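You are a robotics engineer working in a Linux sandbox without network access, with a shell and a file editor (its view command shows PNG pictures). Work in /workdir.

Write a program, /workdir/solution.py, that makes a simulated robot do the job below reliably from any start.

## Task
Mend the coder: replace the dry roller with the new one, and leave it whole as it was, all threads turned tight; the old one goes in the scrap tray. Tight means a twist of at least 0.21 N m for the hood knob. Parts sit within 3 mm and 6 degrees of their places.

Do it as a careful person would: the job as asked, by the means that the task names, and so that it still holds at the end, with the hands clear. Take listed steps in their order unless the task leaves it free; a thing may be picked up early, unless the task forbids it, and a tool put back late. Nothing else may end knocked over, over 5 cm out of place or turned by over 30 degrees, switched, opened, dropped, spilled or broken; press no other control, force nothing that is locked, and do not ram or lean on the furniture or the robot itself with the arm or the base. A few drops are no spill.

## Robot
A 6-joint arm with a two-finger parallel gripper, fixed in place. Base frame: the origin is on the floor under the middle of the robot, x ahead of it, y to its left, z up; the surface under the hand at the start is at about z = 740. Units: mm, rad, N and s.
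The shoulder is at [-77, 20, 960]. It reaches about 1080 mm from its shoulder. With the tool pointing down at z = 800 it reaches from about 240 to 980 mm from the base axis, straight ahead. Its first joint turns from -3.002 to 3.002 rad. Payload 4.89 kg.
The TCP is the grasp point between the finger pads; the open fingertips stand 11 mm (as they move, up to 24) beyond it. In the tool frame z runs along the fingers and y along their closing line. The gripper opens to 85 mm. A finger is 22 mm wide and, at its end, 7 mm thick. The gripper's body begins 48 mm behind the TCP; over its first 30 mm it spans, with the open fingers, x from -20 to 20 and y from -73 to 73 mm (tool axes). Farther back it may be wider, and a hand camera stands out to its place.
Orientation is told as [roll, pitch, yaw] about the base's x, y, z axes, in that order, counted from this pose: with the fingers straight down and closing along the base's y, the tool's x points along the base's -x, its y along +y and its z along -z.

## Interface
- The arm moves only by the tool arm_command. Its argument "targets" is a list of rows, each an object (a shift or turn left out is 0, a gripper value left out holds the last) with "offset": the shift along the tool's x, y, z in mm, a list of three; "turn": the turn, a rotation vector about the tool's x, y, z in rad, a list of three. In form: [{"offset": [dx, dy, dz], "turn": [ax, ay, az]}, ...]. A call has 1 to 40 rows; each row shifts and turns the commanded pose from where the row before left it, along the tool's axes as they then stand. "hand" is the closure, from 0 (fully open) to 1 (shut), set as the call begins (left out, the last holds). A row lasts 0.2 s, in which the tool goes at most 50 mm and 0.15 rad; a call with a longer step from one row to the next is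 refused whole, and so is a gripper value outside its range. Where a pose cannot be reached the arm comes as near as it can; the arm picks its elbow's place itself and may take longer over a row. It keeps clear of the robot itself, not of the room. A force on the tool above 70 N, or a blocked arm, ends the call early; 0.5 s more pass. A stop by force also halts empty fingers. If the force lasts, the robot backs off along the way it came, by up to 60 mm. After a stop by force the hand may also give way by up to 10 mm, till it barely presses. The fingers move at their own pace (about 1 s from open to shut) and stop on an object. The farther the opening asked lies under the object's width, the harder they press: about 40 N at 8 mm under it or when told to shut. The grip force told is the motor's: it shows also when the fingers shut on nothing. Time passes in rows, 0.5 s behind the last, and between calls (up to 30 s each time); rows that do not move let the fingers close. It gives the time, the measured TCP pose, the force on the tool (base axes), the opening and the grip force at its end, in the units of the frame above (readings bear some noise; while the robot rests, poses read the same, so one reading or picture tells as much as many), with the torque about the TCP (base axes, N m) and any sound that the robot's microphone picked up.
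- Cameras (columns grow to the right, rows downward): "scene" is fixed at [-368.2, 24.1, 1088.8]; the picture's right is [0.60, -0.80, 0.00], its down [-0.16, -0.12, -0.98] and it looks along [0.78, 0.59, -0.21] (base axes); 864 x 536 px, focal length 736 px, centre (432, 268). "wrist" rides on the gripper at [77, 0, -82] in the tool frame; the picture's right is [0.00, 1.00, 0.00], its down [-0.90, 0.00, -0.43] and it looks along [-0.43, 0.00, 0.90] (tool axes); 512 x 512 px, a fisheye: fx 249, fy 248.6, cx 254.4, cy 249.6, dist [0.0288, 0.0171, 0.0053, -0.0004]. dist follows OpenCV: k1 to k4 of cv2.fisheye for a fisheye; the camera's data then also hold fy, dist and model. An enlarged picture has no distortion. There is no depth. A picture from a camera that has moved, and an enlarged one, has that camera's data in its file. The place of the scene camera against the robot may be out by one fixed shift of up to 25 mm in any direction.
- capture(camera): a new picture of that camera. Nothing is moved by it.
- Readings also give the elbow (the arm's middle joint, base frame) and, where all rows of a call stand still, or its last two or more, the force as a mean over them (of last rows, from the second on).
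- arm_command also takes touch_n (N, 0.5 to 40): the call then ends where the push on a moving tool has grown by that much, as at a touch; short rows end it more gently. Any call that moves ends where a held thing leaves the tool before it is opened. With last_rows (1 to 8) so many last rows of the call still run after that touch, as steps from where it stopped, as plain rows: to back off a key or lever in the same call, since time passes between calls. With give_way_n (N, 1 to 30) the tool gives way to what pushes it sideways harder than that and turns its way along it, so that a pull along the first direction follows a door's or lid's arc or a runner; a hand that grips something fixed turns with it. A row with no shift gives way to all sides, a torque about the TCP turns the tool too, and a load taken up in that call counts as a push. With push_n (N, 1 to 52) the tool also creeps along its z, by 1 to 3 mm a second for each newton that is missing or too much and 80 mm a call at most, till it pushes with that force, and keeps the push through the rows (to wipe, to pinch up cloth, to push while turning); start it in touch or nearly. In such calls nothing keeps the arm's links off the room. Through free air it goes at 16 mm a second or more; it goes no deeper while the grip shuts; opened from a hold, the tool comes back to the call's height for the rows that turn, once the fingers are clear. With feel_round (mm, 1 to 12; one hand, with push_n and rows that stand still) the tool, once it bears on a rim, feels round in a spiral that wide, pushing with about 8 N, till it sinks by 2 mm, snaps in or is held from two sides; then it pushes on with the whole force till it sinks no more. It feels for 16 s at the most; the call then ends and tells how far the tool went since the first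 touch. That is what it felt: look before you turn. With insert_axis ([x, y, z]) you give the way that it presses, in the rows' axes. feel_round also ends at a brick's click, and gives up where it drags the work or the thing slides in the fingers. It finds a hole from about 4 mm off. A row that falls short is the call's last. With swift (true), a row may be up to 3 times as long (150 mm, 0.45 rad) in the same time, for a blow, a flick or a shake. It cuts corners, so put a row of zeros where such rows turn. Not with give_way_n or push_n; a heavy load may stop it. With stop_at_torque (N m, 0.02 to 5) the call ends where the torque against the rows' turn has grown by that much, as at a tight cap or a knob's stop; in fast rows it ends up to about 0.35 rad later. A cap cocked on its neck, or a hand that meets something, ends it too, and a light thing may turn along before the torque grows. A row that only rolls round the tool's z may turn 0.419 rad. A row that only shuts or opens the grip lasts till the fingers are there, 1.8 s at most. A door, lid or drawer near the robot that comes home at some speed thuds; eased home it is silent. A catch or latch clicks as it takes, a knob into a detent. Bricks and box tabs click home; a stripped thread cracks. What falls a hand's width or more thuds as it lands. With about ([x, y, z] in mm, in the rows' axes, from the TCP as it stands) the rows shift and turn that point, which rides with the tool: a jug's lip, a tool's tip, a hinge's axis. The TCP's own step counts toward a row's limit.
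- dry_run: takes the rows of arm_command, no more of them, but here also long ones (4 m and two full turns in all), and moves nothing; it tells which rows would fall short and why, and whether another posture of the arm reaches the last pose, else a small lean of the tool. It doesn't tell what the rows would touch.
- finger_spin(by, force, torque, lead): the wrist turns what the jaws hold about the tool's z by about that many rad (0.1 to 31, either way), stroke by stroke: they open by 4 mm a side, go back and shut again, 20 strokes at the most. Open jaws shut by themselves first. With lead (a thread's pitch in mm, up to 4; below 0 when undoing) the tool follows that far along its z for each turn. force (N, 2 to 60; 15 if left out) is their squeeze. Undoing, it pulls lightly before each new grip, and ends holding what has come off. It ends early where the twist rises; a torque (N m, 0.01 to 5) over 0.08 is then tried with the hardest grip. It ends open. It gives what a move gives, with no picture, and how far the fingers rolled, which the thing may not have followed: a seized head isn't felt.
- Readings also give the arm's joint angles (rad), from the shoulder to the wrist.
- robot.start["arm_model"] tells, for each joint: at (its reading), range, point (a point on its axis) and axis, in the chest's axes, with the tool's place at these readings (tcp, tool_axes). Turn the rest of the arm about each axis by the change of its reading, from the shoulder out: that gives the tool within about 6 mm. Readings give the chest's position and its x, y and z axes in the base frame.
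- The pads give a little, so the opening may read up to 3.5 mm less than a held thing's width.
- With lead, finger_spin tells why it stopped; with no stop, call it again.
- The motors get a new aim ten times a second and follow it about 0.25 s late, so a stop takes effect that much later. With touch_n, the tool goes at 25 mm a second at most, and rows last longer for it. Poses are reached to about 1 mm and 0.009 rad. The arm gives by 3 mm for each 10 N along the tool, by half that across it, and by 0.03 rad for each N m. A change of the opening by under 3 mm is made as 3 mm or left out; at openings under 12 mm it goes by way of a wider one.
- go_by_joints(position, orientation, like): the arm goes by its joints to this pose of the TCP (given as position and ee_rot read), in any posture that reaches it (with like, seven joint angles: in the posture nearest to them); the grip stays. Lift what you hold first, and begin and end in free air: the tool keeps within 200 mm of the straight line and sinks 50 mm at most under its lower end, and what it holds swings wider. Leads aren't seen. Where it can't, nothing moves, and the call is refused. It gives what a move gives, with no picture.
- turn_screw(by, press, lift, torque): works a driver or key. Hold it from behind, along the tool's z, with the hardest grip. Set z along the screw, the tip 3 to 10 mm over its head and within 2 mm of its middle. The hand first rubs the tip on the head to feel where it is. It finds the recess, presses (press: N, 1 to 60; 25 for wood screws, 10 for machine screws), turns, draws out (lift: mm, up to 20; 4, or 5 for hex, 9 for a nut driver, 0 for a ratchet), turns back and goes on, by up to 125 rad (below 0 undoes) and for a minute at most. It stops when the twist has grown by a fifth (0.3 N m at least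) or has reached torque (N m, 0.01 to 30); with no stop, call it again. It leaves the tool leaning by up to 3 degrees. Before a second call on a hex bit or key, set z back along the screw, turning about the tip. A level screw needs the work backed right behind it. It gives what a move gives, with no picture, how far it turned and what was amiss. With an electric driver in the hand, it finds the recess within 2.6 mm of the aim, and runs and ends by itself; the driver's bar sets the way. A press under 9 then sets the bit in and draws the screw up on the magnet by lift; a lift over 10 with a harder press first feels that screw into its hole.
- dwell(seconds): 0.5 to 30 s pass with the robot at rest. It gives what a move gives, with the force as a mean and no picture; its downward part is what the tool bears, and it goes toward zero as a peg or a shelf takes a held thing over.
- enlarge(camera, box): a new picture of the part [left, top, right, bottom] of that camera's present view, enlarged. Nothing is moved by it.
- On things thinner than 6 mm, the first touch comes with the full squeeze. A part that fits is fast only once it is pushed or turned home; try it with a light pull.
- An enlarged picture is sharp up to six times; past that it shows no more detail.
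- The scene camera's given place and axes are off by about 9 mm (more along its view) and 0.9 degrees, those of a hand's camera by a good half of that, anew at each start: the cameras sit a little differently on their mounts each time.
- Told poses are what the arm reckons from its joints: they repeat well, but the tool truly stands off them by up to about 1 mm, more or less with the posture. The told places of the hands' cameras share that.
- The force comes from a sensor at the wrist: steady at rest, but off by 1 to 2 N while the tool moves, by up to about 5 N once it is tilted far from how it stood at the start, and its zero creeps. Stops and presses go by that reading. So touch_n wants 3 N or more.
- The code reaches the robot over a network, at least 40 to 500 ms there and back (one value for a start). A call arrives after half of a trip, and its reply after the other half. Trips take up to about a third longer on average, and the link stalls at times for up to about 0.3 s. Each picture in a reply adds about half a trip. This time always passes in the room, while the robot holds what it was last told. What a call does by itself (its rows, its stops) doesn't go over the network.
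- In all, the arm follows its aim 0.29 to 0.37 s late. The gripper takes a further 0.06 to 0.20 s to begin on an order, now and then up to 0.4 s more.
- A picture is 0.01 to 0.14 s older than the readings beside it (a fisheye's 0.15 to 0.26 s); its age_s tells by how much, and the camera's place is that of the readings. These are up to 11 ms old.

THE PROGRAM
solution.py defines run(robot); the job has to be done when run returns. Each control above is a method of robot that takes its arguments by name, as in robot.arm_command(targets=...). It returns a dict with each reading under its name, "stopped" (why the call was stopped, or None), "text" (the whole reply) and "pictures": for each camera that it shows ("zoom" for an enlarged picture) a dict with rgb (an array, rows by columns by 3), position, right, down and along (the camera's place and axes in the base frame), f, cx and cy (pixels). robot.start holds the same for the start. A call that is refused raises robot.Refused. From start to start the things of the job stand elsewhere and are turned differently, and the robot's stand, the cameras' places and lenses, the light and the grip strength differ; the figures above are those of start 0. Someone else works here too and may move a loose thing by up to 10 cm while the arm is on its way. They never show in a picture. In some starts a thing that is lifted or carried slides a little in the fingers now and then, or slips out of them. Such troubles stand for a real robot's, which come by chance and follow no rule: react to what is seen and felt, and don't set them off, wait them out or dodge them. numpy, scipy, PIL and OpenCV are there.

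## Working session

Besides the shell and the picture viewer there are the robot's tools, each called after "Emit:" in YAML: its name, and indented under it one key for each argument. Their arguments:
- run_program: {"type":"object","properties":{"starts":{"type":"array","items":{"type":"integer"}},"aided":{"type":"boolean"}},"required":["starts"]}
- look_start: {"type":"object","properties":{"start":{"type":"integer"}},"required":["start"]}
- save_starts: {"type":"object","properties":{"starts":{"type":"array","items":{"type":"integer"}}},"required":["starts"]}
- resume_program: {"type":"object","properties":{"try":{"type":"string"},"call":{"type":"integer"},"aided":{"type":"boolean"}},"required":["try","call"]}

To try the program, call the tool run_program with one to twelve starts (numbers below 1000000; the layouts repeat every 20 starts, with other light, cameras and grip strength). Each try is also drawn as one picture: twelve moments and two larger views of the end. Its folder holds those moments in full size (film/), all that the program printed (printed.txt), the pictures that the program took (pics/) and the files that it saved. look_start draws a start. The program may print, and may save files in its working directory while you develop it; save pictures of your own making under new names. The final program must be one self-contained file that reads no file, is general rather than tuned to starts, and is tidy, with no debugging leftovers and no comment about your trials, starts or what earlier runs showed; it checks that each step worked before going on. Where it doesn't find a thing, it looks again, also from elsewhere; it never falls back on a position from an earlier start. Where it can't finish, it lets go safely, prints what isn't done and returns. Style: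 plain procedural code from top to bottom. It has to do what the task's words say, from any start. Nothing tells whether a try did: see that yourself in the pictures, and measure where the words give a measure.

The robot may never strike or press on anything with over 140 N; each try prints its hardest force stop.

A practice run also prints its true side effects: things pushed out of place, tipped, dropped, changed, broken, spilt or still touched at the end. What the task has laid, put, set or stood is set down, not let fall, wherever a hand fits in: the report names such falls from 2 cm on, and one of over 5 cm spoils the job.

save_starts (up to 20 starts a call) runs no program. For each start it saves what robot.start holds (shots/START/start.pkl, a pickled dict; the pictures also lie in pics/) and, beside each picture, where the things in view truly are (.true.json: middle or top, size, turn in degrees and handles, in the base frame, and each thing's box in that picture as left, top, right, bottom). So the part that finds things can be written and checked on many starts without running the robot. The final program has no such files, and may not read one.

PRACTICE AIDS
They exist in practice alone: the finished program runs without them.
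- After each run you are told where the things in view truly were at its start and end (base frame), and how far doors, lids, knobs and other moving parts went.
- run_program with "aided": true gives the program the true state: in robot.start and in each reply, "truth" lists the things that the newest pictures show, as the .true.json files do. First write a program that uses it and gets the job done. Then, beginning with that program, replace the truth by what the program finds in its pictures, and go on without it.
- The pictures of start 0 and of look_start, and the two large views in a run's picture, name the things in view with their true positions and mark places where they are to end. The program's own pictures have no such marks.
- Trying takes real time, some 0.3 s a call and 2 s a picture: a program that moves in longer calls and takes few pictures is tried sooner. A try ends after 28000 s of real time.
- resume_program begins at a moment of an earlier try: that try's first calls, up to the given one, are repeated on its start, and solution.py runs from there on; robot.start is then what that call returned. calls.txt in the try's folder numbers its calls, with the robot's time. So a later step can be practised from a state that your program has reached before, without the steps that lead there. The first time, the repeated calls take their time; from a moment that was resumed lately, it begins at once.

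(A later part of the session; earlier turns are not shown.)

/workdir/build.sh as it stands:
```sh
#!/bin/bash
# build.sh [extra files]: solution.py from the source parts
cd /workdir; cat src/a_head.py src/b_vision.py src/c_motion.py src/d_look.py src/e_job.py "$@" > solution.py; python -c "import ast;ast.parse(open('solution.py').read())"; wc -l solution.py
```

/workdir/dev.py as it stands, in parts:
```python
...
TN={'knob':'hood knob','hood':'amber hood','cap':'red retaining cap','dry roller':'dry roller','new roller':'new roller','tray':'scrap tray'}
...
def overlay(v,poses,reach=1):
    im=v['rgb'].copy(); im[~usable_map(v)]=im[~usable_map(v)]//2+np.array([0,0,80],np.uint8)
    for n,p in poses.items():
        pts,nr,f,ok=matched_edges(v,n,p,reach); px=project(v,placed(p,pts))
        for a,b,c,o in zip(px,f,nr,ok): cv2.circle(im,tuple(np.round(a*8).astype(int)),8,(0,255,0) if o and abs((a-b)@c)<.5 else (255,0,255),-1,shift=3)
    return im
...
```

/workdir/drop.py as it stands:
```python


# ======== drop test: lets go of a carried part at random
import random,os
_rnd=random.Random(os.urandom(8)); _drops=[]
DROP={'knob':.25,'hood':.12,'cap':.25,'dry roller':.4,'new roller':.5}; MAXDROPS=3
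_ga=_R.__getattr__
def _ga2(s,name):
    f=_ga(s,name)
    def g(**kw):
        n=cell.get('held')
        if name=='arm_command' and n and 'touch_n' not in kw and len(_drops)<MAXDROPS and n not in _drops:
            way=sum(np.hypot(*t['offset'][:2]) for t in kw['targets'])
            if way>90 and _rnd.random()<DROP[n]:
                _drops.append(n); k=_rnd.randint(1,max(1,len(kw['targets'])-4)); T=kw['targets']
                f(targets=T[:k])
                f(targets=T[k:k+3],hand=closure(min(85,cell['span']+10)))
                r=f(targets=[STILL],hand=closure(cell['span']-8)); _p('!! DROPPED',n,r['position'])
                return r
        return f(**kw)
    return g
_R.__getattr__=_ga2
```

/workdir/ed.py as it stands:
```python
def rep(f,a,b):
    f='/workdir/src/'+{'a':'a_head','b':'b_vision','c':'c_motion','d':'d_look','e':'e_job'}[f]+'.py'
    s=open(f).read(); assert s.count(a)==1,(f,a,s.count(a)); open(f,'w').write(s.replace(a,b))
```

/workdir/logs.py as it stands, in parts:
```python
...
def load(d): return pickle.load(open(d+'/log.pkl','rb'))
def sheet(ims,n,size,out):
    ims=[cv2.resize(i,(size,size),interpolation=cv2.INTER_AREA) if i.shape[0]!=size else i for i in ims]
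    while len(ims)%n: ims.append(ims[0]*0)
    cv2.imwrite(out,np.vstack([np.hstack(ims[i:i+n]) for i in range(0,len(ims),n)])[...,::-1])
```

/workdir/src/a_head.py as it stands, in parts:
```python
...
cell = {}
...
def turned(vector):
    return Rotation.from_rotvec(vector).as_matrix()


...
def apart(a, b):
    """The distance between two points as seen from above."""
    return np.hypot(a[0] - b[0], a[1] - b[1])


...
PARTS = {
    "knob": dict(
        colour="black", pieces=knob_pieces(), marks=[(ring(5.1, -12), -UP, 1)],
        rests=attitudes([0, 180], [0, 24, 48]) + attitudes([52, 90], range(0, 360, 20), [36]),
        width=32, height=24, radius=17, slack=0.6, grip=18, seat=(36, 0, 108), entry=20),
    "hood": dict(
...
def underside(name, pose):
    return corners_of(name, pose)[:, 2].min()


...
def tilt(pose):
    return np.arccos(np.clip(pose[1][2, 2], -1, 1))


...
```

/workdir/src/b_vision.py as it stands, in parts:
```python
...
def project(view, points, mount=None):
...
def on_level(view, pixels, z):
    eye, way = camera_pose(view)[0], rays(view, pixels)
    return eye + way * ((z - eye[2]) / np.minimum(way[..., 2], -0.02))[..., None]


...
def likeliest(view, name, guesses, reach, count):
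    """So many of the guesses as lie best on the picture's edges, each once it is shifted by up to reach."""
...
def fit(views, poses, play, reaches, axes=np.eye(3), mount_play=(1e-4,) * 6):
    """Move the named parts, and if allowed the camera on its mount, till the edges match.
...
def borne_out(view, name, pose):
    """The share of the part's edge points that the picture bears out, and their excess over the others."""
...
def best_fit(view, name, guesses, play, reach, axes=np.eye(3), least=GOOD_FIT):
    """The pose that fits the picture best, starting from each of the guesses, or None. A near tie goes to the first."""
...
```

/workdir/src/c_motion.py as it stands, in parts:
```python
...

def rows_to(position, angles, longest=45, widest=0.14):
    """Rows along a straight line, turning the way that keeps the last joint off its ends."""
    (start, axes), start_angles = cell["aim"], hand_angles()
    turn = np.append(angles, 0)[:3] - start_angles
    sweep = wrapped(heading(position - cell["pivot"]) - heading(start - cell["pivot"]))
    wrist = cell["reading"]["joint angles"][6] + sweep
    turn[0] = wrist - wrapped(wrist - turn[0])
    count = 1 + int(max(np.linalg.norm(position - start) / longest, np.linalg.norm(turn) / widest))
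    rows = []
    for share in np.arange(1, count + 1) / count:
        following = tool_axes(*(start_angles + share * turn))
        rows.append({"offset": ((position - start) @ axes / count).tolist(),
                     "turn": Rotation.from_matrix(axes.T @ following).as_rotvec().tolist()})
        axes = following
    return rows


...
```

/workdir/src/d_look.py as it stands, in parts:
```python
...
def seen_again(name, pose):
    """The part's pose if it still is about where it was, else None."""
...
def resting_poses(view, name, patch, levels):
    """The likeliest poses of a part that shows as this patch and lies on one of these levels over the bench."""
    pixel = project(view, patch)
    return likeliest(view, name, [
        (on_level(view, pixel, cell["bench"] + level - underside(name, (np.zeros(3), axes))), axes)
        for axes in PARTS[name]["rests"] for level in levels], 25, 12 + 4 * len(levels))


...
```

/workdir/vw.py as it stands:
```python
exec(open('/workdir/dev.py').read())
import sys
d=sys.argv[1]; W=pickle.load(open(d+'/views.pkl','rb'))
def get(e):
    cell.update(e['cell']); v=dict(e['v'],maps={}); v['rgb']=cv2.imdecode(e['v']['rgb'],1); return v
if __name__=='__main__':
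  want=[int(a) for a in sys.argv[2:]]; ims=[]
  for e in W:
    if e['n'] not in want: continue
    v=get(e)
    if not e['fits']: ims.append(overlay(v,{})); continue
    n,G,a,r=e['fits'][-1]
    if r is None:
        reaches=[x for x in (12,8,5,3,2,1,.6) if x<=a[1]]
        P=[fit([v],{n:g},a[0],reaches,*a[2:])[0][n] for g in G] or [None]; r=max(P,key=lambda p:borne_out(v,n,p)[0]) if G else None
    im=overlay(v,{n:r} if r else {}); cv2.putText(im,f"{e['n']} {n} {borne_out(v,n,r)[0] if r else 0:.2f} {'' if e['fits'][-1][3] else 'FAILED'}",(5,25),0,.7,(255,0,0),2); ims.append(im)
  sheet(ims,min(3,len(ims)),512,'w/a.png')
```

View /workdir/w/a.png

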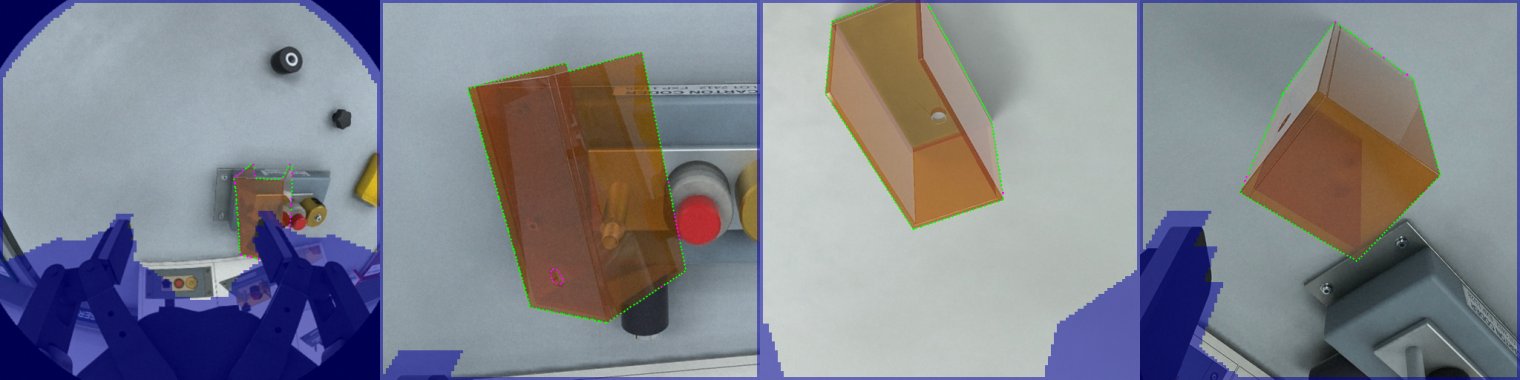

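```bash
cd /workdir && cat > e8.py <<'E'
from ed import rep
rep('a','''[0, 90, 180, 270]),
        width=56''','''[0, 90, 180, 270]),
        leans=list(Rotation.random(2500, 0).as_matrix()),
        width=56''')
rep('a','''# rests: the ways it can lie.
''','''# rests: the ways it can lie on the level. leans: further ways, against other things.
''')
rep('d','''def resting_poses(view, name, patch, levels):
    """The likeliest poses of a part that shows as this patch and lies on one of these levels over the bench."""
    pixel = project(view, patch)
    return likeliest(view, name, [
        (on_level(view, pixel, cell["bench"] + level - underside(name, (np.zeros(3), axes))), axes)
        for axes in PARTS[name]["rests"] for level in levels], 25, 12 + 4 * len(levels))
''','''def resting_poses(view, name, patch, ways, levels):
    """Poses of a part that shows as this patch and lies in one of these ways on one of these levels over the bench."""
    pixel = project(view, patch)
    return [(on_level(view, pixel, cell["bench"] + level - underside(name, (np.zeros(3), axes))), axes)
            for axes in ways for level in levels]
''')
rep('d','''        guesses = resting_poses(views[-1], name, spot, [0])
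''','''        guesses = likeliest(views[-1], name, resting_poses(views[-1], name, spot, part["rests"], [0]), 25, 16)
''')
rep('d','''        guesses = resting_poses(view, name, spot, [0, 36, 70, 96] if apart(spot, cell["coder"][0]) < 150 else [0])
        found = best_fit(view, name, guesses, (8, 8, 8, 0.3, 0.3, 0.3), reach)
''','''        levels = [0, 36, 80] if apart(spot, cell["coder"][0]) < 150 else [0]
        guesses = resting_poses(view, name, spot, part["rests"] + part.get("leans", []), levels)
        found = best_fit(view, name, likeliest(view, name, guesses, 25, 40), (8, 8, 8, 0.3, 0.3, 0.3), reach)
''')
E
python e8.py
cat > t23.py <<'E'
import sys,glob; sys.argv=['','runs/020_start13']
exec(open('vw.py').read().split("if __name__")[0]); exec(open('src/c_motion.py').read()); exec(open('src/d_look.py').read())
M=[]
for d in sorted(glob.glob('runs/022_*')):
    for e in pickle.load(open(d+'/views.pkl','rb')):
        for n,G,a,r in e['fits'][-1:]:
            if r is None or n!='hood' or not e['cell'].get('coder'): continue
            v=get(e); s0=borne_out(v,n,r)[1]
            s=[borne_out(v,n,fit([v],{n:(r[0],r[1]@turned(t))},a[0],(5,3,2,1,.6),*a[2:])[0][n])[1] for t in np.pi*np.eye(3)]
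            M.append(s0-np.array(s))
            if M[-1].min()<5: print(d[5:],e['n'],bool(e['cell']['held']),round(np.degrees(tilt(r))),s0,M[-1])
M=np.array(M); print(len(M),np.percentile(np.clip(M,-999,999),[0,5,25,50],axis=0))
E
python t23.py
```

```text
Traceback (most recent call last):
  File "/workdir/t23.py", line 9, in <module>
    s=[borne_out(v,n,fit([v],{n:(r[0],r[1]@turned(t))},a[0],(5,3,2,1,.6),*a[2:])[0][n])[1] for t in np.pi*np.eye(3)]
                     ~~~^^^^^^^^^^^^^^^^^^^^^^^^^^^^^^^^^^^^^^^^^^^^^^^^^^^^^^^^
  File "<string>", line 249, in fit
ValueError: all the input arrays must have same number of dimensions, but the array at index 0 has 1 dimension(s) and the array at index 1 has 0 dimension(s)
```

```bash
cd /workdir && sed -i 's/\*a\[2:\]/*a[2:3]/' t23.py vw.py && python t23.py | tail -40
```

```text
022_start23 224 False 0 46 [ 0 67 16]
022_start27 235 False 0 99 [ -2 101  26]
022_start28 57 False 0 86 [-10  78  -5]
022_start28 85 False 90 213 [2 3 7]
022_start28 241 False 90 182 [-10   7  17]
022_start28 243 False 90 67 [-44 -29 -26]
022_start28 245 False 90 78 [-23  -5  -2]
022_start28 253 True 90 60 [-14  -2  15]
022_start28 263 True 89 26 [ 3 -4 16]
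022_start28 265 True 89 19 [  6 -11 -12]
022_start28 288 False 90 172 [-16   0  19]
022_start28 295 False 90 106 [-28  -7  15]
022_start28 297 False 90 84 [-16 -10  -7]
022_start28 299 False 90 71 [-10  29  33]
022_start28 310 False 90 182 [ 2 11 12]
022_start28 313 False 90 197 [ 6 10  2]
022_start28 319 False 90 49 [ 12  93 -61]
022_start28 326 False 90 216 [27 24 -8]
022_start28 333 False 90 134 [-14 -42 -25]
022_start28 335 False 90 74 [-23   0   6]
022_start28 337 False 90 36 [ -8 -46 -39]
022_start28 342 True 90 64 [  7 -21 -19]
022_start28 345 True 90 44 [ -7 -33 -32]
022_start28 355 True 90 50 [  4 -27 -26]
022_start28 357 True 90 52 [  4 -21 -20]
022_start28 366 False 90 175 [-9 11 10]
022_start28 369 False 90 209 [ 3 14 14]
022_start28 389 False 90 185 [ 1 13 16]
022_start28 391 False 90 70 [ 18 -14  35]
022_start29 249 True 0 19 [ 2 93 30]
022_start31 54 False 0 105 [ -3  41 -24]
022_start31 57 False 0 96 [-8 91  5]
022_start31 59 False 0 61 [ 3 67 16]
022_start33 61 False 0 68 [ 2 76 25]
022_start33 222 False 0 70 [ 3 81 12]
022_start33 230 True 1 10 [  1 106  25]
219 [[-44.  -46.  -61. ]
 [ -9.1  -5.2  -7.1]
 [ 11.   63.   25.5]
 [ 38.   91.   46. ]]
```

```bash
cd /workdir && cat > t24.py <<'E'
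import sys,glob; sys.argv=['','runs/020_start13']
exec(open('vw.py').read().split("if __name__")[0]); exec(open('src/c_motion.py').read()); exec(open('src/d_look.py').read())
ims=[]
for d in sorted(glob.glob('runs/02[0-2]_*')):
    for e in pickle.load(open(d+'/views.pkl','rb')):
        for n,G,a,r in e['fits'][-1:]:
            if r is None or n!='hood' or not e['cell'].get('coder') or e['cell']['held'] or r[0][2]>800: continue
            v=get(e)
            if np.linalg.norm(v['position']-r[0])<225: continue
            s0=borne_out(v,n,r)[1]
            s=[borne_out(v,n,fit([v],{n:(r[0],r[1]@turned(t))},(4,4,.2,.002,.002,.15),(5,3,2,1,.6))[0][n])[1] for t in np.pi*np.eye(3)]
            t=[t for t in e['truth'] if t['name']==TN[n] and 'centre' in t][0]
            k='up' if tilt(r)<.3 else 'end' if abs(r[1][2,0])>.8 else 'side'
            print(d[5:],e['n'],k,s0,s0-np.array(s),end=' | ')
            if k!='up' or (s0-np.array(s)).min()<20: 
                im=overlay(v,{n:r}); cv2.putText(im,f"{d[5:]} {e['n']}",(5,25),0,.8,(255,0,0),2); ims.append(im)
sheet(ims[:15],5,300,'w/a.png')
E
python t24.py
```

```text
020_start0 203 up -17 [ 16 100  11] | 020_start13 198 up 154 [ 40 147  56] | 020_start2 230 up 149 [ 32 138  54] | 020_start2 258 up 15 [12  5 11] | 020_start2 263 up 106 [33 56 -5] | 020_start2 291 up -130 [-36 -22 -21] | 020_start2 304 up 18 [-47  27  15] | 020_start2 307 up 55 [-15 -33  -3] | 020_start2 361 up 68 [  3 -13  36] | 020_start2 413 up 66 [ -2 -16  25] | 020_start2 463 up 58 [ -5 -24  21] | 020_start2 513 up 70 [ 16 -16  21] | 020_start3 306 up 157 [ 46 143  63] | 020_start3 327 up 110 [39 95 35] | 020_start3 330 up 138 [ 31 146  43] | 020_start8 74 up 82 [-11  85  38] | 020_start8 77 up 153 [ 37 108  53] | Traceback (most recent call last):
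  File "/workdir/t24.py", line 12, in <module>
    t=[t for t in e['truth'] if t['name']==TN[n] and 'centre' in t][0]
      ~~~~~~~~~~~~~~~~~~~~~~~~~~~~~~~~~~~~~~~~~~~~~~~~~~~~~~~~~~~~~^^^
IndexError: list index out of range
```

View /workdir/w/a.png

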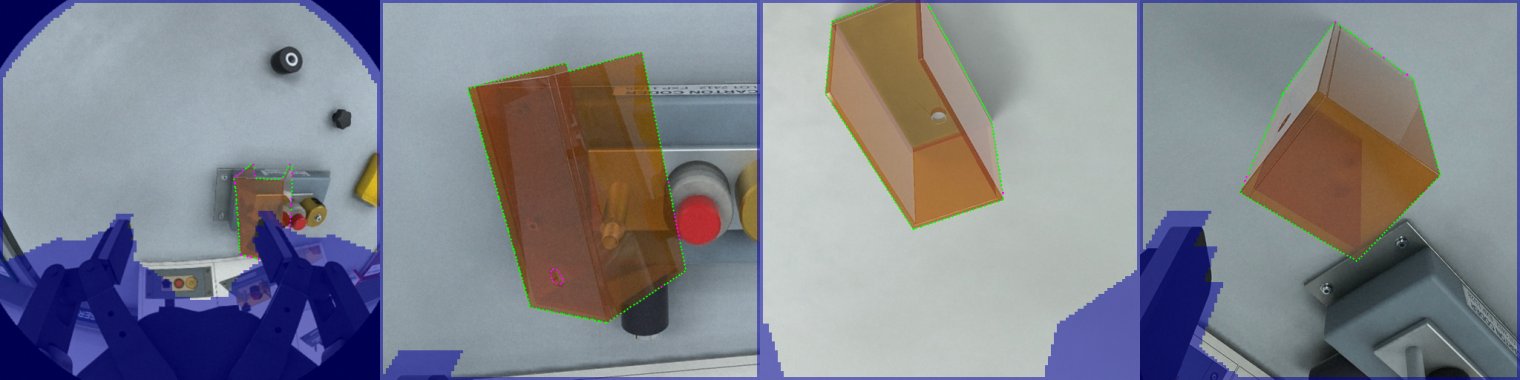

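```bash
cd /workdir && sed -i "/t=\[t for t in e\['truth'\]/d; s/02\[0-2\]_/02[12]_/" t24.py && python t24.py && echo drawn
```

```text
021_start1 213 up 125 [ 18 134  34] | 021_start6 217 up 124 [ 14 102  39] | 022_start20 76 side 162 [45 92 40] | 022_start20 79 side 224 [27 39 30] | 022_start20 219 side 213 [-1 18 42] | 022_start20 259 end 36 [32 63 26] | 022_start20 262 end 174 [ 31   6 134] | 022_start20 303 up -64 [ 1 63 32] | 022_start20 315 up 168 [82 88 42] | 022_start20 318 up 202 [ 70 156 111] | 022_start22 234 up 208 [103 191 121] | 022_start23 215 up 228 [111 219 145] | 022_start24 215 up 204 [ 89 182 103] | 022_start25 213 up 217 [112 189 128] | 022_start27 230 up 225 [116 222 130] | 022_start28 82 side 148 [31 35 31] | 022_start28 85 side 213 [2 3 7] | 022_start28 222 side 209 [26 10  5] | 022_start28 234 side 221 [26 30  5] | 022_start28 274 side 178 [32 26 22] | 022_start28 288 side 172 [-16   0  19] | 022_start28 310 side 182 [ 1 13 11] | 022_start28 313 side 197 [ 6 10  2] | 022_start28 326 side 216 [27 24 -8] | 022_start28 366 side 175 [-3  9 10] | 022_start28 369 side 209 [ 3 14 14] | 022_start28 382 side 215 [31 34 16] | 022_start29 232 up 234 [122 221 140] | 022_start30 239 up 219 [108 198 121] | 022_start31 256 up 224 [117 205 122] | 022_start32 216 up 227 [114 223 144] | 022_start33 76 up 176 [84 91 37] | 022_start33 213 up 240 [121 215 124] | drawn
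```

```bash
cd /workdir && cat > e9.py <<'E'
from ed import rep
rep('d','''    """The part's pose as the camera finds it from here, else None."""
    part, last = PARTS[name], cell["seen"].get(name)
    found = last and seen_again(name, last)
''','''    """The part's pose as the camera finds it from here, else None. A tipped hood is always made out afresh."""
    part, last = PARTS[name], cell["seen"].get(name)
    found = last and (name != "hood" or tilt(last) < 0.3) and seen_again(name, last)
''')
E
python e9.py
python - <<'E'
s=open('/workdir/drop.py').read()
s=s.replace("DROP={'knob':.25,'hood':.12,'cap':.25,'dry roller':.4,'new roller':.5}; MAXDROPS=3","DROP={'knob':.0,'hood':.45,'cap':.0,'dry roller':.0,'new roller':.0}; MAXDROPS=1")
s=s.replace("way=sum(np.hypot(*t['offset'][:2]) for t in kw['targets'])","way=sum(np.linalg.norm(t['offset']) for t in kw['targets'])").replace("way>90","way>70")
open('/workdir/drop.py','w').write(s)
E
./build.sh harness.py drop.py
```

```text
1241 solution.py
```

Emit:
run_program:
  starts: [34,35]
  aided: true

```text
start 34: the program ran to its end; ended at 865 s after 354 calls; force stops 0; side effects: none; picture: runs/023_start34/film.png
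truly, at the start (base frame, mm): new roller middle [682.0, -596.0, 756.0], turned -3.0 degrees; amber hood middle [670.0, -434.0, 806.0], turned -90.0 degrees; hood knob middle [670.0, -470.0, 848.0], turned -90.0 degrees; scrap tray top [513.0, -249.0, 744.0], turned -85.0 degrees
truly, at the end (base frame, mm): amber hood middle [670.0, -435.0, 806.0], turned -90.0 degrees; hood knob middle [670.0, -470.0, 848.0], turned -66.0 degrees; dry roller middle [513.0, -250.0, 760.0], turned 5.0 degrees; scrap tray top [513.0, -249.0, 744.0], turned -85.0 degrees; leaflet middle [894.0, -543.0, 873.0], turned -80.0 degrees; scrap tray middle [513.0, -249.0, 755.0], turned -85.0 degrees
Trying again: the hood slipped out of the fingers.
Trying again: the hood needs a new grip.
Trying again: the hood needs a new grip.
The coder is mended.

start 35: the program ran to its end; ended at 892 s after 290 calls; force stops 0; side effects: none; picture: runs/023_start35/film.png
truly, at the start (base frame, mm): new roller middle [437.0, -527.0, 756.0], turned 79.0 degrees; amber hood middle [620.0, -334.0, 806.0], turned -90.0 degrees; hood knob middle [620.0, -370.0, 848.0], turned -90.0 degrees; scrap tray top [597.0, -42.0, 744.0], turned -96.0 degrees; scrap tray middle [597.0, -42.0, 755.0], turned -96.0 degrees; leaflet middle [837.0, -395.0, 873.0], turned -102.0 degrees
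truly, at the end (base frame, mm): amber hood middle [620.0, -334.0, 806.0], turned -89.0 degrees; hood knob middle [620.0, -370.0, 848.0], turned -6.0 degrees; dry roller middle [597.0, -43.0, 760.0], turned -6.0 degrees; scrap tray top [597.0, -42.0, 744.0], turned -96.0 degrees; leaflet middle [837.0, -395.0, 873.0], turned -102.0 degrees; scrap tray middle [597.0, -42.0, 755.0], turned -96.0 degrees
The coder is mended.
```

```bash
cd /workdir && grep -h "fit.* hood\|hold\|!!\|finger_spin" runs/023_start35/log.txt | grep -v "knob\|roller\|cap" | sed -n 4,60p | cut -c1-140; grep finger_spin runs/023_start35/log.txt | sed 's/F \[.*j7//' | cut -c1-330
```

```text
      32 finger_spin {'by': -25, 'force': 20, 'lead': -1.25} t 119.4 [620.1, -369.9, 868.5] [-0.014, 0.003, 1.918] F [0.47, -0.47, 0.27] T [
      34 finger_spin {'by': -25, 'force': 20, 'lead': -1.25} t 187.5 [620.1, -369.8, 872.8] [0.003, -0.003, 1.913] F [0.56, -0.7, 0.03] T [0
      36 finger_spin {'by': -25, 'force': 20, 'lead': -1.25} t 253.2 [620.1, -369.5, 881.2] [-0.005, -0.007, 1.904] F [0.0, -0.2, -0.1] T [0
   hold True [-1.1 -0.2 20.6] lean 0.0
   hold True [-0.8  0.1 20.7] lean 0.0
   hold True [-0.7  0.2 21.5] lean 0.0
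   hold True [-0.4 -0.  21.3] lean 0.0
   fit 55 hood 1 from [ 620.4 -333.5  805.6][-89.7   0.    0. ] -> [ 620.9 -333.   805.7][-89.6  -0.   -0. ] 0.94 0.0s
   fit 59 hood 1 from [ 620.9 -333.   805.7][-89.6  -0.   -0. ] -> [ 620.7 -333.7  805.7][-89.7  -0.   -0. ] 0.91 0.0s
   fit 61 hood 1 from [ 620.7 -333.7  805.7][-89.7  -0.   -0. ] -> [ 620.8 -333.7  805.7][-89.7  -0.   -0. ] 0.86 0.0s
   fit 63 hood 1 from [ 620.8 -333.7  805.7][-89.7  -0.   -0. ] -> [ 621.1 -333.1  805.7][-89.  -0.  -0.] 0.76 0.0s
   fit 68 hood 1 from [ 621.7 -332.8  919. ][-89.    0.1   0.1] -> [ 622.  -333.   919.7][-89.6  -0.2   0.1] 0.74 0.0s
   hold True [ 0.9  0.8 11.4] lean 0.0
   fit 71 hood 1 from [ 470.8 -179.   918.5][ 98.5   0.8 171.9] -> [ 470.7 -178.8  919.1][ 94.1   1.7 176.2] 0.96 0.0s
   hold True [ 1.1  0.8 10.8] lean 0.0
   fit 73 hood 1 from [ 470.8 -178.7  796.1][ 94.2   1.7 176.1] -> [ 470.6 -178.8  796.3][ 93.7   1.8 176.6] 0.95 0.0s
   hold True [ 1.   0.6 10.6] lean 1.5
   fit 75 hood 1 from [ 471.1 -179.2  771.8][-89.7  -0.7   0.1] -> [ 470.9 -179.1  771.8][ 95.9   1.1 174.3] 0.94 0.0s
   hold True [ 1.   0.3 10.6] lean 1.9
   hold True [-0.3  0.6 18.7] lean 0.0
   hold True [ 0.5  0.8 18.4] lean 0.0
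   hold True [ 0.3  0.6 18.2] lean 0.0
   hold True [ 0.3  0.5 18.2] lean 0.0
   hold True [ 0.3  0.7 10.5] lean 0.0
   hold True [-0.9  0.9 11.6] lean 0.0
   hold True [-5.3  0.8 15.1] lean 0.0
   hold True [ 0.9  0.3 15.3] lean 0.0
   hold True [ 1.7  0.9 14.5] lean 1.7
   hold True [ 1.6  0.8 14.6] lean 1.8
   hold True [ 0.1  0.9 18.3] lean 0.0
   hold True [ 0.9  0.4 18. ] lean 0.0
   fit 217 hood 1 from [ 470.9 -179.1  769.6][-89.7  -0.    0. ] -> [ 471.5 -179.1  769.7][-89.5  -0.   -0. ] 0.99 0.0s
   fit 222 hood 1 from [ 471.5 -179.1  769.7][-89.5  -0.   -0. ] -> [ 471.1 -179.3  769.7][-89.5  -0.   -0. ] 0.84 0.0s
   fit 224 hood 1 from [ 471.1 -179.3  769.7][-89.5  -0.   -0. ] -> [ 471.2 -178.6  769.8][-89.5  -0.   -0. ] 0.83 0.1s
   fit 226 hood 1 from [ 471.2 -178.6  769.8][-89.5  -0.   -0. ] -> [ 471.4 -178.1  769.8][-89.1  -0.   -0. ] 0.79 0.0s
   fit 231 hood 1 from [ 471.6 -177.9  918.5][-89.1  -0.   -0.1] -> [ 471.5 -178.5  919.9][  85.2    1.2 -174.6] 0.99 0.0s
   hold True [-0.1  0.7 10.4] lean 0.0
   fit 234 hood 1 from [ 620.6 -333.3  886.5][102.3   1.4 167.9] -> [ 620.9 -333.   886.8][ 99.2   1.8 170.9] 0.83 0.0s
   hold True [ 0.1  1.1 10.1] lean 1.6
   fit 236 hood 1 from [ 620.  -332.9  885.5][-89.6   0.1  -0.1] -> [ 619.9 -334.1  885.3][-89.5   0.7  -0.1] 0.85 0.0s
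   hold True [-1.1  0.9 10.3] lean 0.0
   fit 238 hood 1 from [ 620.1 -333.6  885.8][  90.5    1.2 -179.9] -> [ 620.2 -332.5  886.1][ 90.6   1.5 179.9] 0.74 0.0s
   hold True [ 0.  1. 10.] lean 0.0
   fit 247 hood 1 from [ 620.4 -333.5  805.6][-89.7   0.    0. ] -> [ 620.8 -333.4  805.6][-89.1  -0.   -0. ] 0.96 0.0s
   hold True [-0.   1.1 17.4] lean 0.0
   hold True [-0.1  1.  17. ] lean 0.0
      276 finger_spin {'by': 25, 'force': 20, 'lead': 1.25, 'torque': 0.35} t 767.0 [619.6, -369.5, 872.5] [0.0, -0.002, 2.806] F [-0.24, -1
      278 finger_spin {'by': 25, 'force': 20, 'lead': 1.25, 'torque': 0.35} t 835.7 [619.8, -369.4, 868.3] [0.003, -0.007, 2.808] F [0.38, -
      280 finger_spin {'by': 25, 'force': 20, 'lead': 1.25, 'torque': 0.35} t 875.6 [620.1, -369.6, 867.1] [0.004, -0.007, -0.3] F [0.38, -1
      32 finger_spin {'by': -25, 'force': 20, 'lead': -1.25} t 119.4 [620.1, -369.9, 868.5] [-0.014, 0.003, 1.918]  -2.707 ['fingers rolled: -14.486', 'strokes: 6']
      34 finger_spin {'by': -25, 'force': 20, 'lead': -1.25} t 187.5 [620.1, -369.8, 872.8] [0.003, -0.003, 1.913]  -2.697 ['fingers rolled: -12.566', 'strokes: 5']
      36 finger_spin {'by': -25, 'force': 20, 'lead': -1.25} t 253.2 [620.1, -369.5, 881.2] [-0.005, -0.007, 1.904]  -2.691 ['fingers rolled: -12.566', 'strokes: 5', 'stopped: it has come off its thread and is still held']
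      276 finger_spin {'by': 25, 'force': 20, 'lead': 1.25, 'torque': 0.35} t 767.0 [619.6, -369.5, 872.5] [0.0, -0.002, 2.806]  2.691 ['fingers rolled: 19.199', 'strokes: 7']
      278 finger_spin {'by': 25, 'force': 20, 'lead': 1.25, 'torque': 0.35} t 835.7 [619.8, -369.4, 868.3] [0.003, -0.007, 2.808]  2.691 ['fingers rolled: 15.708', 'strokes: 6']
      280 finger_spin {'by': 25, 'force': 20, 'lead': 1.25, 'torque': 0.35} t 875.6 [620.1, -369.6, 867.1] [0.004, -0.007, -0.3]  -0.487 ['fingers rolled: 3.997', 'strokes: 4', 'stopped: the twist at the wrist rose to the torque asked for']
```

Emit:
run_program:
  starts: [36,37,38,39,40,41,42,43,44,45,46,48]
  aided: true

```text
start 36: the program ran to its end; ended at 1117 s after 502 calls; force stops 0; side effects: none; picture: runs/024_start36/film.png
truly, at the start (base frame, mm): new roller middle [374.0, -456.0, 756.0], turned -72.0 degrees; amber hood middle [620.0, -484.0, 806.0], turned -90.0 degrees; hood knob middle [620.0, -520.0, 848.0], turned -90.0 degrees; scrap tray top [643.0, -192.0, 744.0], turned -80.0 degrees; scrap tray middle [643.0, -192.0, 755.0], turned -80.0 degrees
truly, at the end (base frame, mm): new roller middle [620.0, -478.0, 798.0], turned 65.0 degrees; amber hood middle [491.0, -293.0, 770.0], turned -180.0 degrees; red retaining cap middle [620.0, -478.0, 822.0], turned -171.0 degrees; hood knob middle [479.0, -568.0, 752.0], turned 54.0 degrees; dry roller middle [643.0, -193.0, 760.0], turned 10.0 degrees; scrap tray top [643.0, -192.0, 744.0], turned -80.0 degrees; scrap tray middle [643.0, -192.0, 755.0], turned -80.0 degrees; leaflet middle [871.0, -453.0, 873.0], turned -89.0 degrees
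Trying again: the hood slipped out of the fingers.
Trying again: the hood does not lie as it did.
Trying again: the hood slipped out of the fingers.
Trying again: the hood needs a new grip.
Trying again: the hood slipped out of the fingers.
Trying again: the hood does not go onto its seat.
Trying again: the hood does not go onto its seat.
Trying again: the hood does not go onto its seat.
Trying again: the picture does not show how the hood sits in the fingers.
Trying again: something is in the way of the hood.
Trying again: the hood does not lie as it did.
Not done: put the hood on; screw the knob tight.

start 37: the program ran to its end; ended at 1008 s after 517 calls; force stops 0; side effects: none; picture: runs/024_start37/film.png
truly, at the start (base frame, mm): new roller middle [602.0, 819.0, 756.0], turned 71.0 degrees; amber hood middle [334.0, 770.0, 806.0], turned 0.0 degrees; hood knob middle [370.0, 770.0, 848.0], turned 0.0 degrees; scrap tray top [102.0, 815.0, 744.0], turned -8.0 degrees
truly, at the end (base frame, mm): amber hood middle [334.0, 770.0, 806.0], turned 0.0 degrees; hood knob middle [370.0, 770.0, 848.0], turned 107.0 degrees; dry roller middle [103.0, 814.0, 760.0], turned 82.0 degrees; scrap tray top [102.0, 815.0, 744.0], turned -8.0 degrees; leaflet middle [410.0, 1021.0, 873.0], turned -3.0 degrees; scrap tray middle [102.0, 815.0, 755.0], turned -8.0 degrees
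Trying again: the hood slipped out of the fingers.
Trying again: the new roller needs a new grip.
Trying again: the hood does not go onto its seat.
Trying again: the hood does not go onto its seat.
The coder is mended.

start 38: the program ran to its end; ended at 400 s after 167 calls; force stops 0; side effects: none; picture: runs/024_start38/film.png
truly, at the start (base frame, mm): new roller middle [453.0, -479.0, 756.0], turned 54.0 degrees; amber hood middle [620.0, -334.0, 806.0], turned -90.0 degrees; hood knob middle [620.0, -370.0, 848.0], turned -90.0 degrees; scrap tray top [546.0, -103.0, 744.0], turned -117.0 degrees
truly, at the end (base frame, mm): new roller middle [453.0, -479.0, 756.0], turned 54.0 degrees; amber hood middle [613.0, -335.0, 812.0], turned -4.0 degrees; hood knob middle [478.0, -276.0, 752.0], turned 34.0 degrees; dry roller middle [620.0, -328.0, 798.0], turned -90.0 degrees; scrap tray top [546.0, -103.0, 744.0], turned -117.0 degrees; leaflet middle [887.0, -304.0, 873.0], turned -87.0 degrees; scrap tray middle [546.0, -103.0, 755.0], turned -117.0 degrees
Trying again: the hood slipped out of the fingers.
Trying again: there is no room on the bench for the hood.
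Trying again: there is no room on the bench for the hood.
Trying again: there is no room on the bench for the hood.
Trying again: there is no room on the bench for the hood.
Trying again: there is no room on the bench for the hood.
Trying again: there is no room on the bench for the hood.
Trying again: there is no room on the bench for the hood.
Trying again: there is no room on the bench for the hood.
Trying again: there is no room on the bench for the hood.
Trying again: there is no room on the bench for the hood.
Trying again: there is no room on the bench for the hood.
Trying again: there is no room on the bench for the hood.
Trying again: there is no room on the bench for the hood.
Trying again: there is no room on the bench for the hood.
Trying again: there is no room on the bench for the hood.
Trying again: there is no room on the bench for the hood.
Trying again: there is no room on the bench for the hood.
Trying again: there is no room on the bench for the hood.
Trying again: there is no room on the bench for the hood.
Not done: lift the hood off; pull the cap off; put the dry roller into the scrap tray; put the new roller on; press the cap on; put the hood on; screw the knob tight.

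start 39: the program ran to its end; ended at 853 s after 339 calls; force stops 0; side effects: none; picture: runs/024_start39/film.png
truly, at the start (base frame, mm): new roller middle [248.0, -639.0, 756.0], turned -86.0 degrees; amber hood middle [379.0, -639.0, 806.0], turned -135.0 degrees; hood knob middle [354.0, -665.0, 848.0], turned -135.0 degrees; scrap tray top [632.0, -502.0, 744.0], turned -170.0 degrees
truly, at the end (base frame, mm): amber hood middle [379.0, -639.0, 806.0], turned -135.0 degrees; hood knob middle [354.0, -665.0, 848.0], turned -1.0 degrees; dry roller middle [632.0, -501.0, 760.0], turned -80.0 degrees; scrap tray top [632.0, -502.0, 744.0], turned -170.0 degrees; leaflet middle [510.0, -849.0, 873.0], turned -144.0 degrees; scrap tray middle [632.0, -502.0, 755.0], turned -170.0 degrees
Trying again: the hood slipped out of the fingers.
Trying again: the new roller slipped out of the fingers.
Trying again: the knob does not lie as it did.
The coder is mended.

start 40: the program ran to its end; ended at 845 s after 382 calls; force stops 0; side effects: none; picture: runs/024_start40/film.png
truly, at the start (base frame, mm): new roller middle [535.0, 526.0, 756.0], turned 106.0 degrees; amber hood middle [384.0, 620.0, 806.0], turned 0.0 degrees; red retaining cap middle [378.0, 620.0, 822.0], turned 0.0 degrees; hood knob middle [420.0, 620.0, 848.0], turned 0.0 degrees; dry roller middle [378.0, 620.0, 798.0], turned 0.0 degrees; scrap tray top [65.0, 576.0, 744.0], turned 38.0 degrees
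truly, at the end (base frame, mm): new roller middle [378.0, 620.0, 798.0], turned -44.0 degrees; amber hood middle [384.0, 620.0, 806.0], turned 0.0 degrees; red retaining cap middle [378.0, 620.0, 822.0], turned -165.0 degrees; hood knob middle [420.0, 620.0, 848.0], turned 94.0 degrees; dry roller middle [67.0, 575.0, 760.0], turned 128.0 degrees; scrap tray top [65.0, 576.0, 744.0], turned 38.0 degrees; leaflet middle [410.0, 856.0, 873.0], turned 2.0 degrees; scrap tray middle [65.0, 576.0, 755.0], turned 38.0 degrees
Trying again: the hood slipped out of the fingers.
Trying again: the cap needs a new grip.
Trying again: the cap needs a new grip.
The coder is mended.

start 41: the program ran to its end; ended at 917 s after 366 calls; force stops 0; side effects: none; picture: runs/024_start41/film.png
truly, at the start (base frame, mm): new roller middle [591.0, 331.0, 756.0], turned 138.0 degrees; amber hood middle [675.0, 344.0, 806.0], turned -45.0 degrees; hood knob middle [700.0, 318.0, 848.0], turned -45.0 degrees; dry roller middle [670.0, 348.0, 798.0], turned -45.0 degrees; scrap tray top [450.0, 385.0, 744.0], turned -21.0 degrees
truly, at the end (base frame, mm): new roller middle [670.0, 348.0, 798.0], turned 49.0 degrees; amber hood middle [675.0, 344.0, 806.0], turned -45.0 degrees; hood knob middle [700.0, 318.0, 848.0], turned 51.0 degrees; dry roller middle [451.0, 384.0, 760.0], turned 69.0 degrees; scrap tray top [450.0, 385.0, 744.0], turned -21.0 degrees; leaflet middle [865.0, 470.0, 873.0], turned -51.0 degrees; scrap tray middle [450.0, 385.0, 755.0], turned -21.0 degrees
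Trying again: the hood slipped out of the fingers.
Trying again: the hood needs a new grip.
Trying again: the hood needs a new grip.
The coder is mended.

start 42: the program ran to its end; ended at 881 s after 316 calls; force stops 0; side effects: none; picture: runs/024_start42/film.png
truly, at the start (base frame, mm): new roller middle [564.0, -297.0, 756.0], turned -174.0 degrees; amber hood middle [720.0, -284.0, 806.0], turned -90.0 degrees; hood knob middle [720.0, -320.0, 848.0], turned -90.0 degrees; scrap tray top [797.0, 8.0, 744.0], turned -112.0 degrees
truly, at the end (base frame, mm): amber hood middle [720.0, -284.0, 806.0], turned -90.0 degrees; hood knob middle [720.0, -320.0, 848.0], turned 10.0 degrees; dry roller middle [797.0, 8.0, 760.0], turned -22.0 degrees; scrap tray top [797.0, 8.0, 744.0], turned -112.0 degrees; leaflet middle [952.0, -348.0, 873.0], turned -107.0 degrees; scrap tray middle [797.0, 8.0, 755.0], turned -112.0 degrees
Trying again: the hood slipped out of the fingers.
Trying again: the hood does not lie as it did.
The coder is mended.

start 43: the program ran to its end; ended at 899 s after 322 calls; force stops 0; side effects: none; picture: runs/024_start43/film.png
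truly, at the start (base frame, mm): new roller middle [576.0, -417.0, 756.0], turned 55.0 degrees; amber hood middle [670.0, -334.0, 806.0], turned -90.0 degrees; hood knob middle [670.0, -370.0, 848.0], turned -90.0 degrees; dry roller middle [670.0, -328.0, 798.0], turned -90.0 degrees; scrap tray top [515.0, -85.0, 744.0], turned -78.0 degrees; scrap tray middle [515.0, -85.0, 755.0], turned -78.0 degrees
truly, at the end (base frame, mm): new roller middle [670.0, -328.0, 798.0], turned -34.0 degrees; amber hood middle [670.0, -334.0, 806.0], turned -90.0 degrees; hood knob middle [670.0, -370.0, 848.0], turned -52.0 degrees; dry roller middle [514.0, -86.0, 760.0], turned 12.0 degrees; scrap tray top [515.0, -85.0, 744.0], turned -78.0 degrees; leaflet middle [911.0, -330.0, 873.0], turned -87.0 degrees; scrap tray middle [515.0, -85.0, 755.0], turned -78.0 degrees
Trying again: the hood slipped out of the fingers.
Trying again: the hood does not lie as it did.
The coder is mended.

start 44: the program ran to its end; ended at 836 s after 359 calls; force stops 0; side effects: none; picture: runs/024_start44/film.png
truly, at the start (base frame, mm): new roller middle [506.0, 512.0, 756.0], turned -119.0 degrees; amber hood middle [484.0, 620.0, 806.0], turned 0.0 degrees; hood knob middle [520.0, 620.0, 848.0], turned 0.0 degrees; scrap tray top [214.0, 710.0, 744.0], turned 20.0 degrees
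truly, at the end (base frame, mm): amber hood middle [484.0, 620.0, 806.0], turned 0.0 degrees; hood knob middle [520.0, 620.0, 848.0], turned 47.0 degrees; dry roller middle [214.0, 711.0, 760.0], turned 110.0 degrees; scrap tray top [214.0, 710.0, 744.0], turned 20.0 degrees; leaflet middle [551.0, 844.0, 873.0], turned 1.0 degrees; scrap tray middle [214.0, 710.0, 755.0], turned 20.0 degrees
Trying again: the hood slipped out of the fingers.
Trying again: the hood needs a new grip.
Trying again: the hood needs a new grip.
The coder is mended.

start 45: the program ran to its end; ended at 788 s after 312 calls; force stops 0; side effects: none; picture: runs/024_start45/film.png
truly, at the start (base frame, mm): new roller middle [350.0, 403.0, 756.0], turned -111.0 degrees; amber hood middle [334.0, 620.0, 806.0], turned 0.0 degrees; hood knob middle [370.0, 620.0, 848.0], turned 0.0 degrees; scrap tray top [58.0, 589.0, 744.0], turned -18.0 degrees
truly, at the end (base frame, mm): amber hood middle [335.0, 620.0, 806.0], turned 0.0 degrees; hood knob middle [370.0, 620.0, 848.0], turned 82.0 degrees; dry roller middle [58.0, 587.0, 760.0], turned 72.0 degrees; scrap tray top [58.0, 589.0, 744.0], turned -18.0 degrees; leaflet middle [374.0, 860.0, 873.0], turned 5.0 degrees; scrap tray middle [58.0, 589.0, 755.0], turned -18.0 degrees
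Trying again: the hood slipped out of the fingers.
The coder is mended.

start 46: the program ran to its end; ended at 975 s after 386 calls; force stops 0; side effects: none; picture: runs/024_start46/film.png
truly, at the start (base frame, mm): new roller middle [732.0, 143.0, 756.0], turned -15.0 degrees; amber hood middle [710.0, 308.0, 806.0], turned -45.0 degrees; hood knob middle [735.0, 283.0, 848.0], turned -45.0 degrees; scrap tray top [594.0, 521.0, 744.0], turned -46.0 degrees; scrap tray middle [594.0, 521.0, 755.0], turned -46.0 degrees
truly, at the end (base frame, mm): amber hood middle [710.0, 309.0, 806.0], turned -45.0 degrees; hood knob middle [735.0, 283.0, 848.0], turned 53.0 degrees; dry roller middle [594.0, 521.0, 760.0], turned 44.0 degrees; scrap tray top [594.0, 521.0, 744.0], turned -46.0 degrees; leaflet middle [915.0, 487.0, 873.0], turned -40.0 degrees; scrap tray middle [594.0, 521.0, 755.0], turned -46.0 degrees
Trying again: the hood slipped out of the fingers.
Trying again: the hood does not lie as it did.
Trying again: the hood needs a new grip.
Trying again: the hood needs a new grip.
The coder is mended.

start 48: the program ran to its end; ended at 956 s after 315 calls; force stops 0; side effects: none; picture: runs/024_start48/film.png
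truly, at the start (base frame, mm): new roller middle [520.0, 580.0, 756.0], turned -174.0 degrees; amber hood middle [384.0, 720.0, 806.0], turned 0.0 degrees; hood knob middle [420.0, 720.0, 848.0], turned 0.0 degrees; scrap tray top [163.0, 553.0, 744.0], turned 8.0 degrees; scrap tray middle [163.0, 553.0, 755.0], turned 8.0 degrees
truly, at the end (base frame, mm): amber hood middle [384.0, 720.0, 806.0], turned 0.0 degrees; hood knob middle [420.0, 720.0, 848.0], turned 88.0 degrees; dry roller middle [163.0, 553.0, 760.0], turned 103.0 degrees; scrap tray top [163.0, 553.0, 744.0], turned 8.0 degrees; leaflet middle [400.0, 946.0, 873.0], turned 16.0 degrees; scrap tray middle [163.0, 553.0, 755.0], turned 8.0 degrees
Trying again: the hood slipped out of the fingers.
The coder is mended.
```

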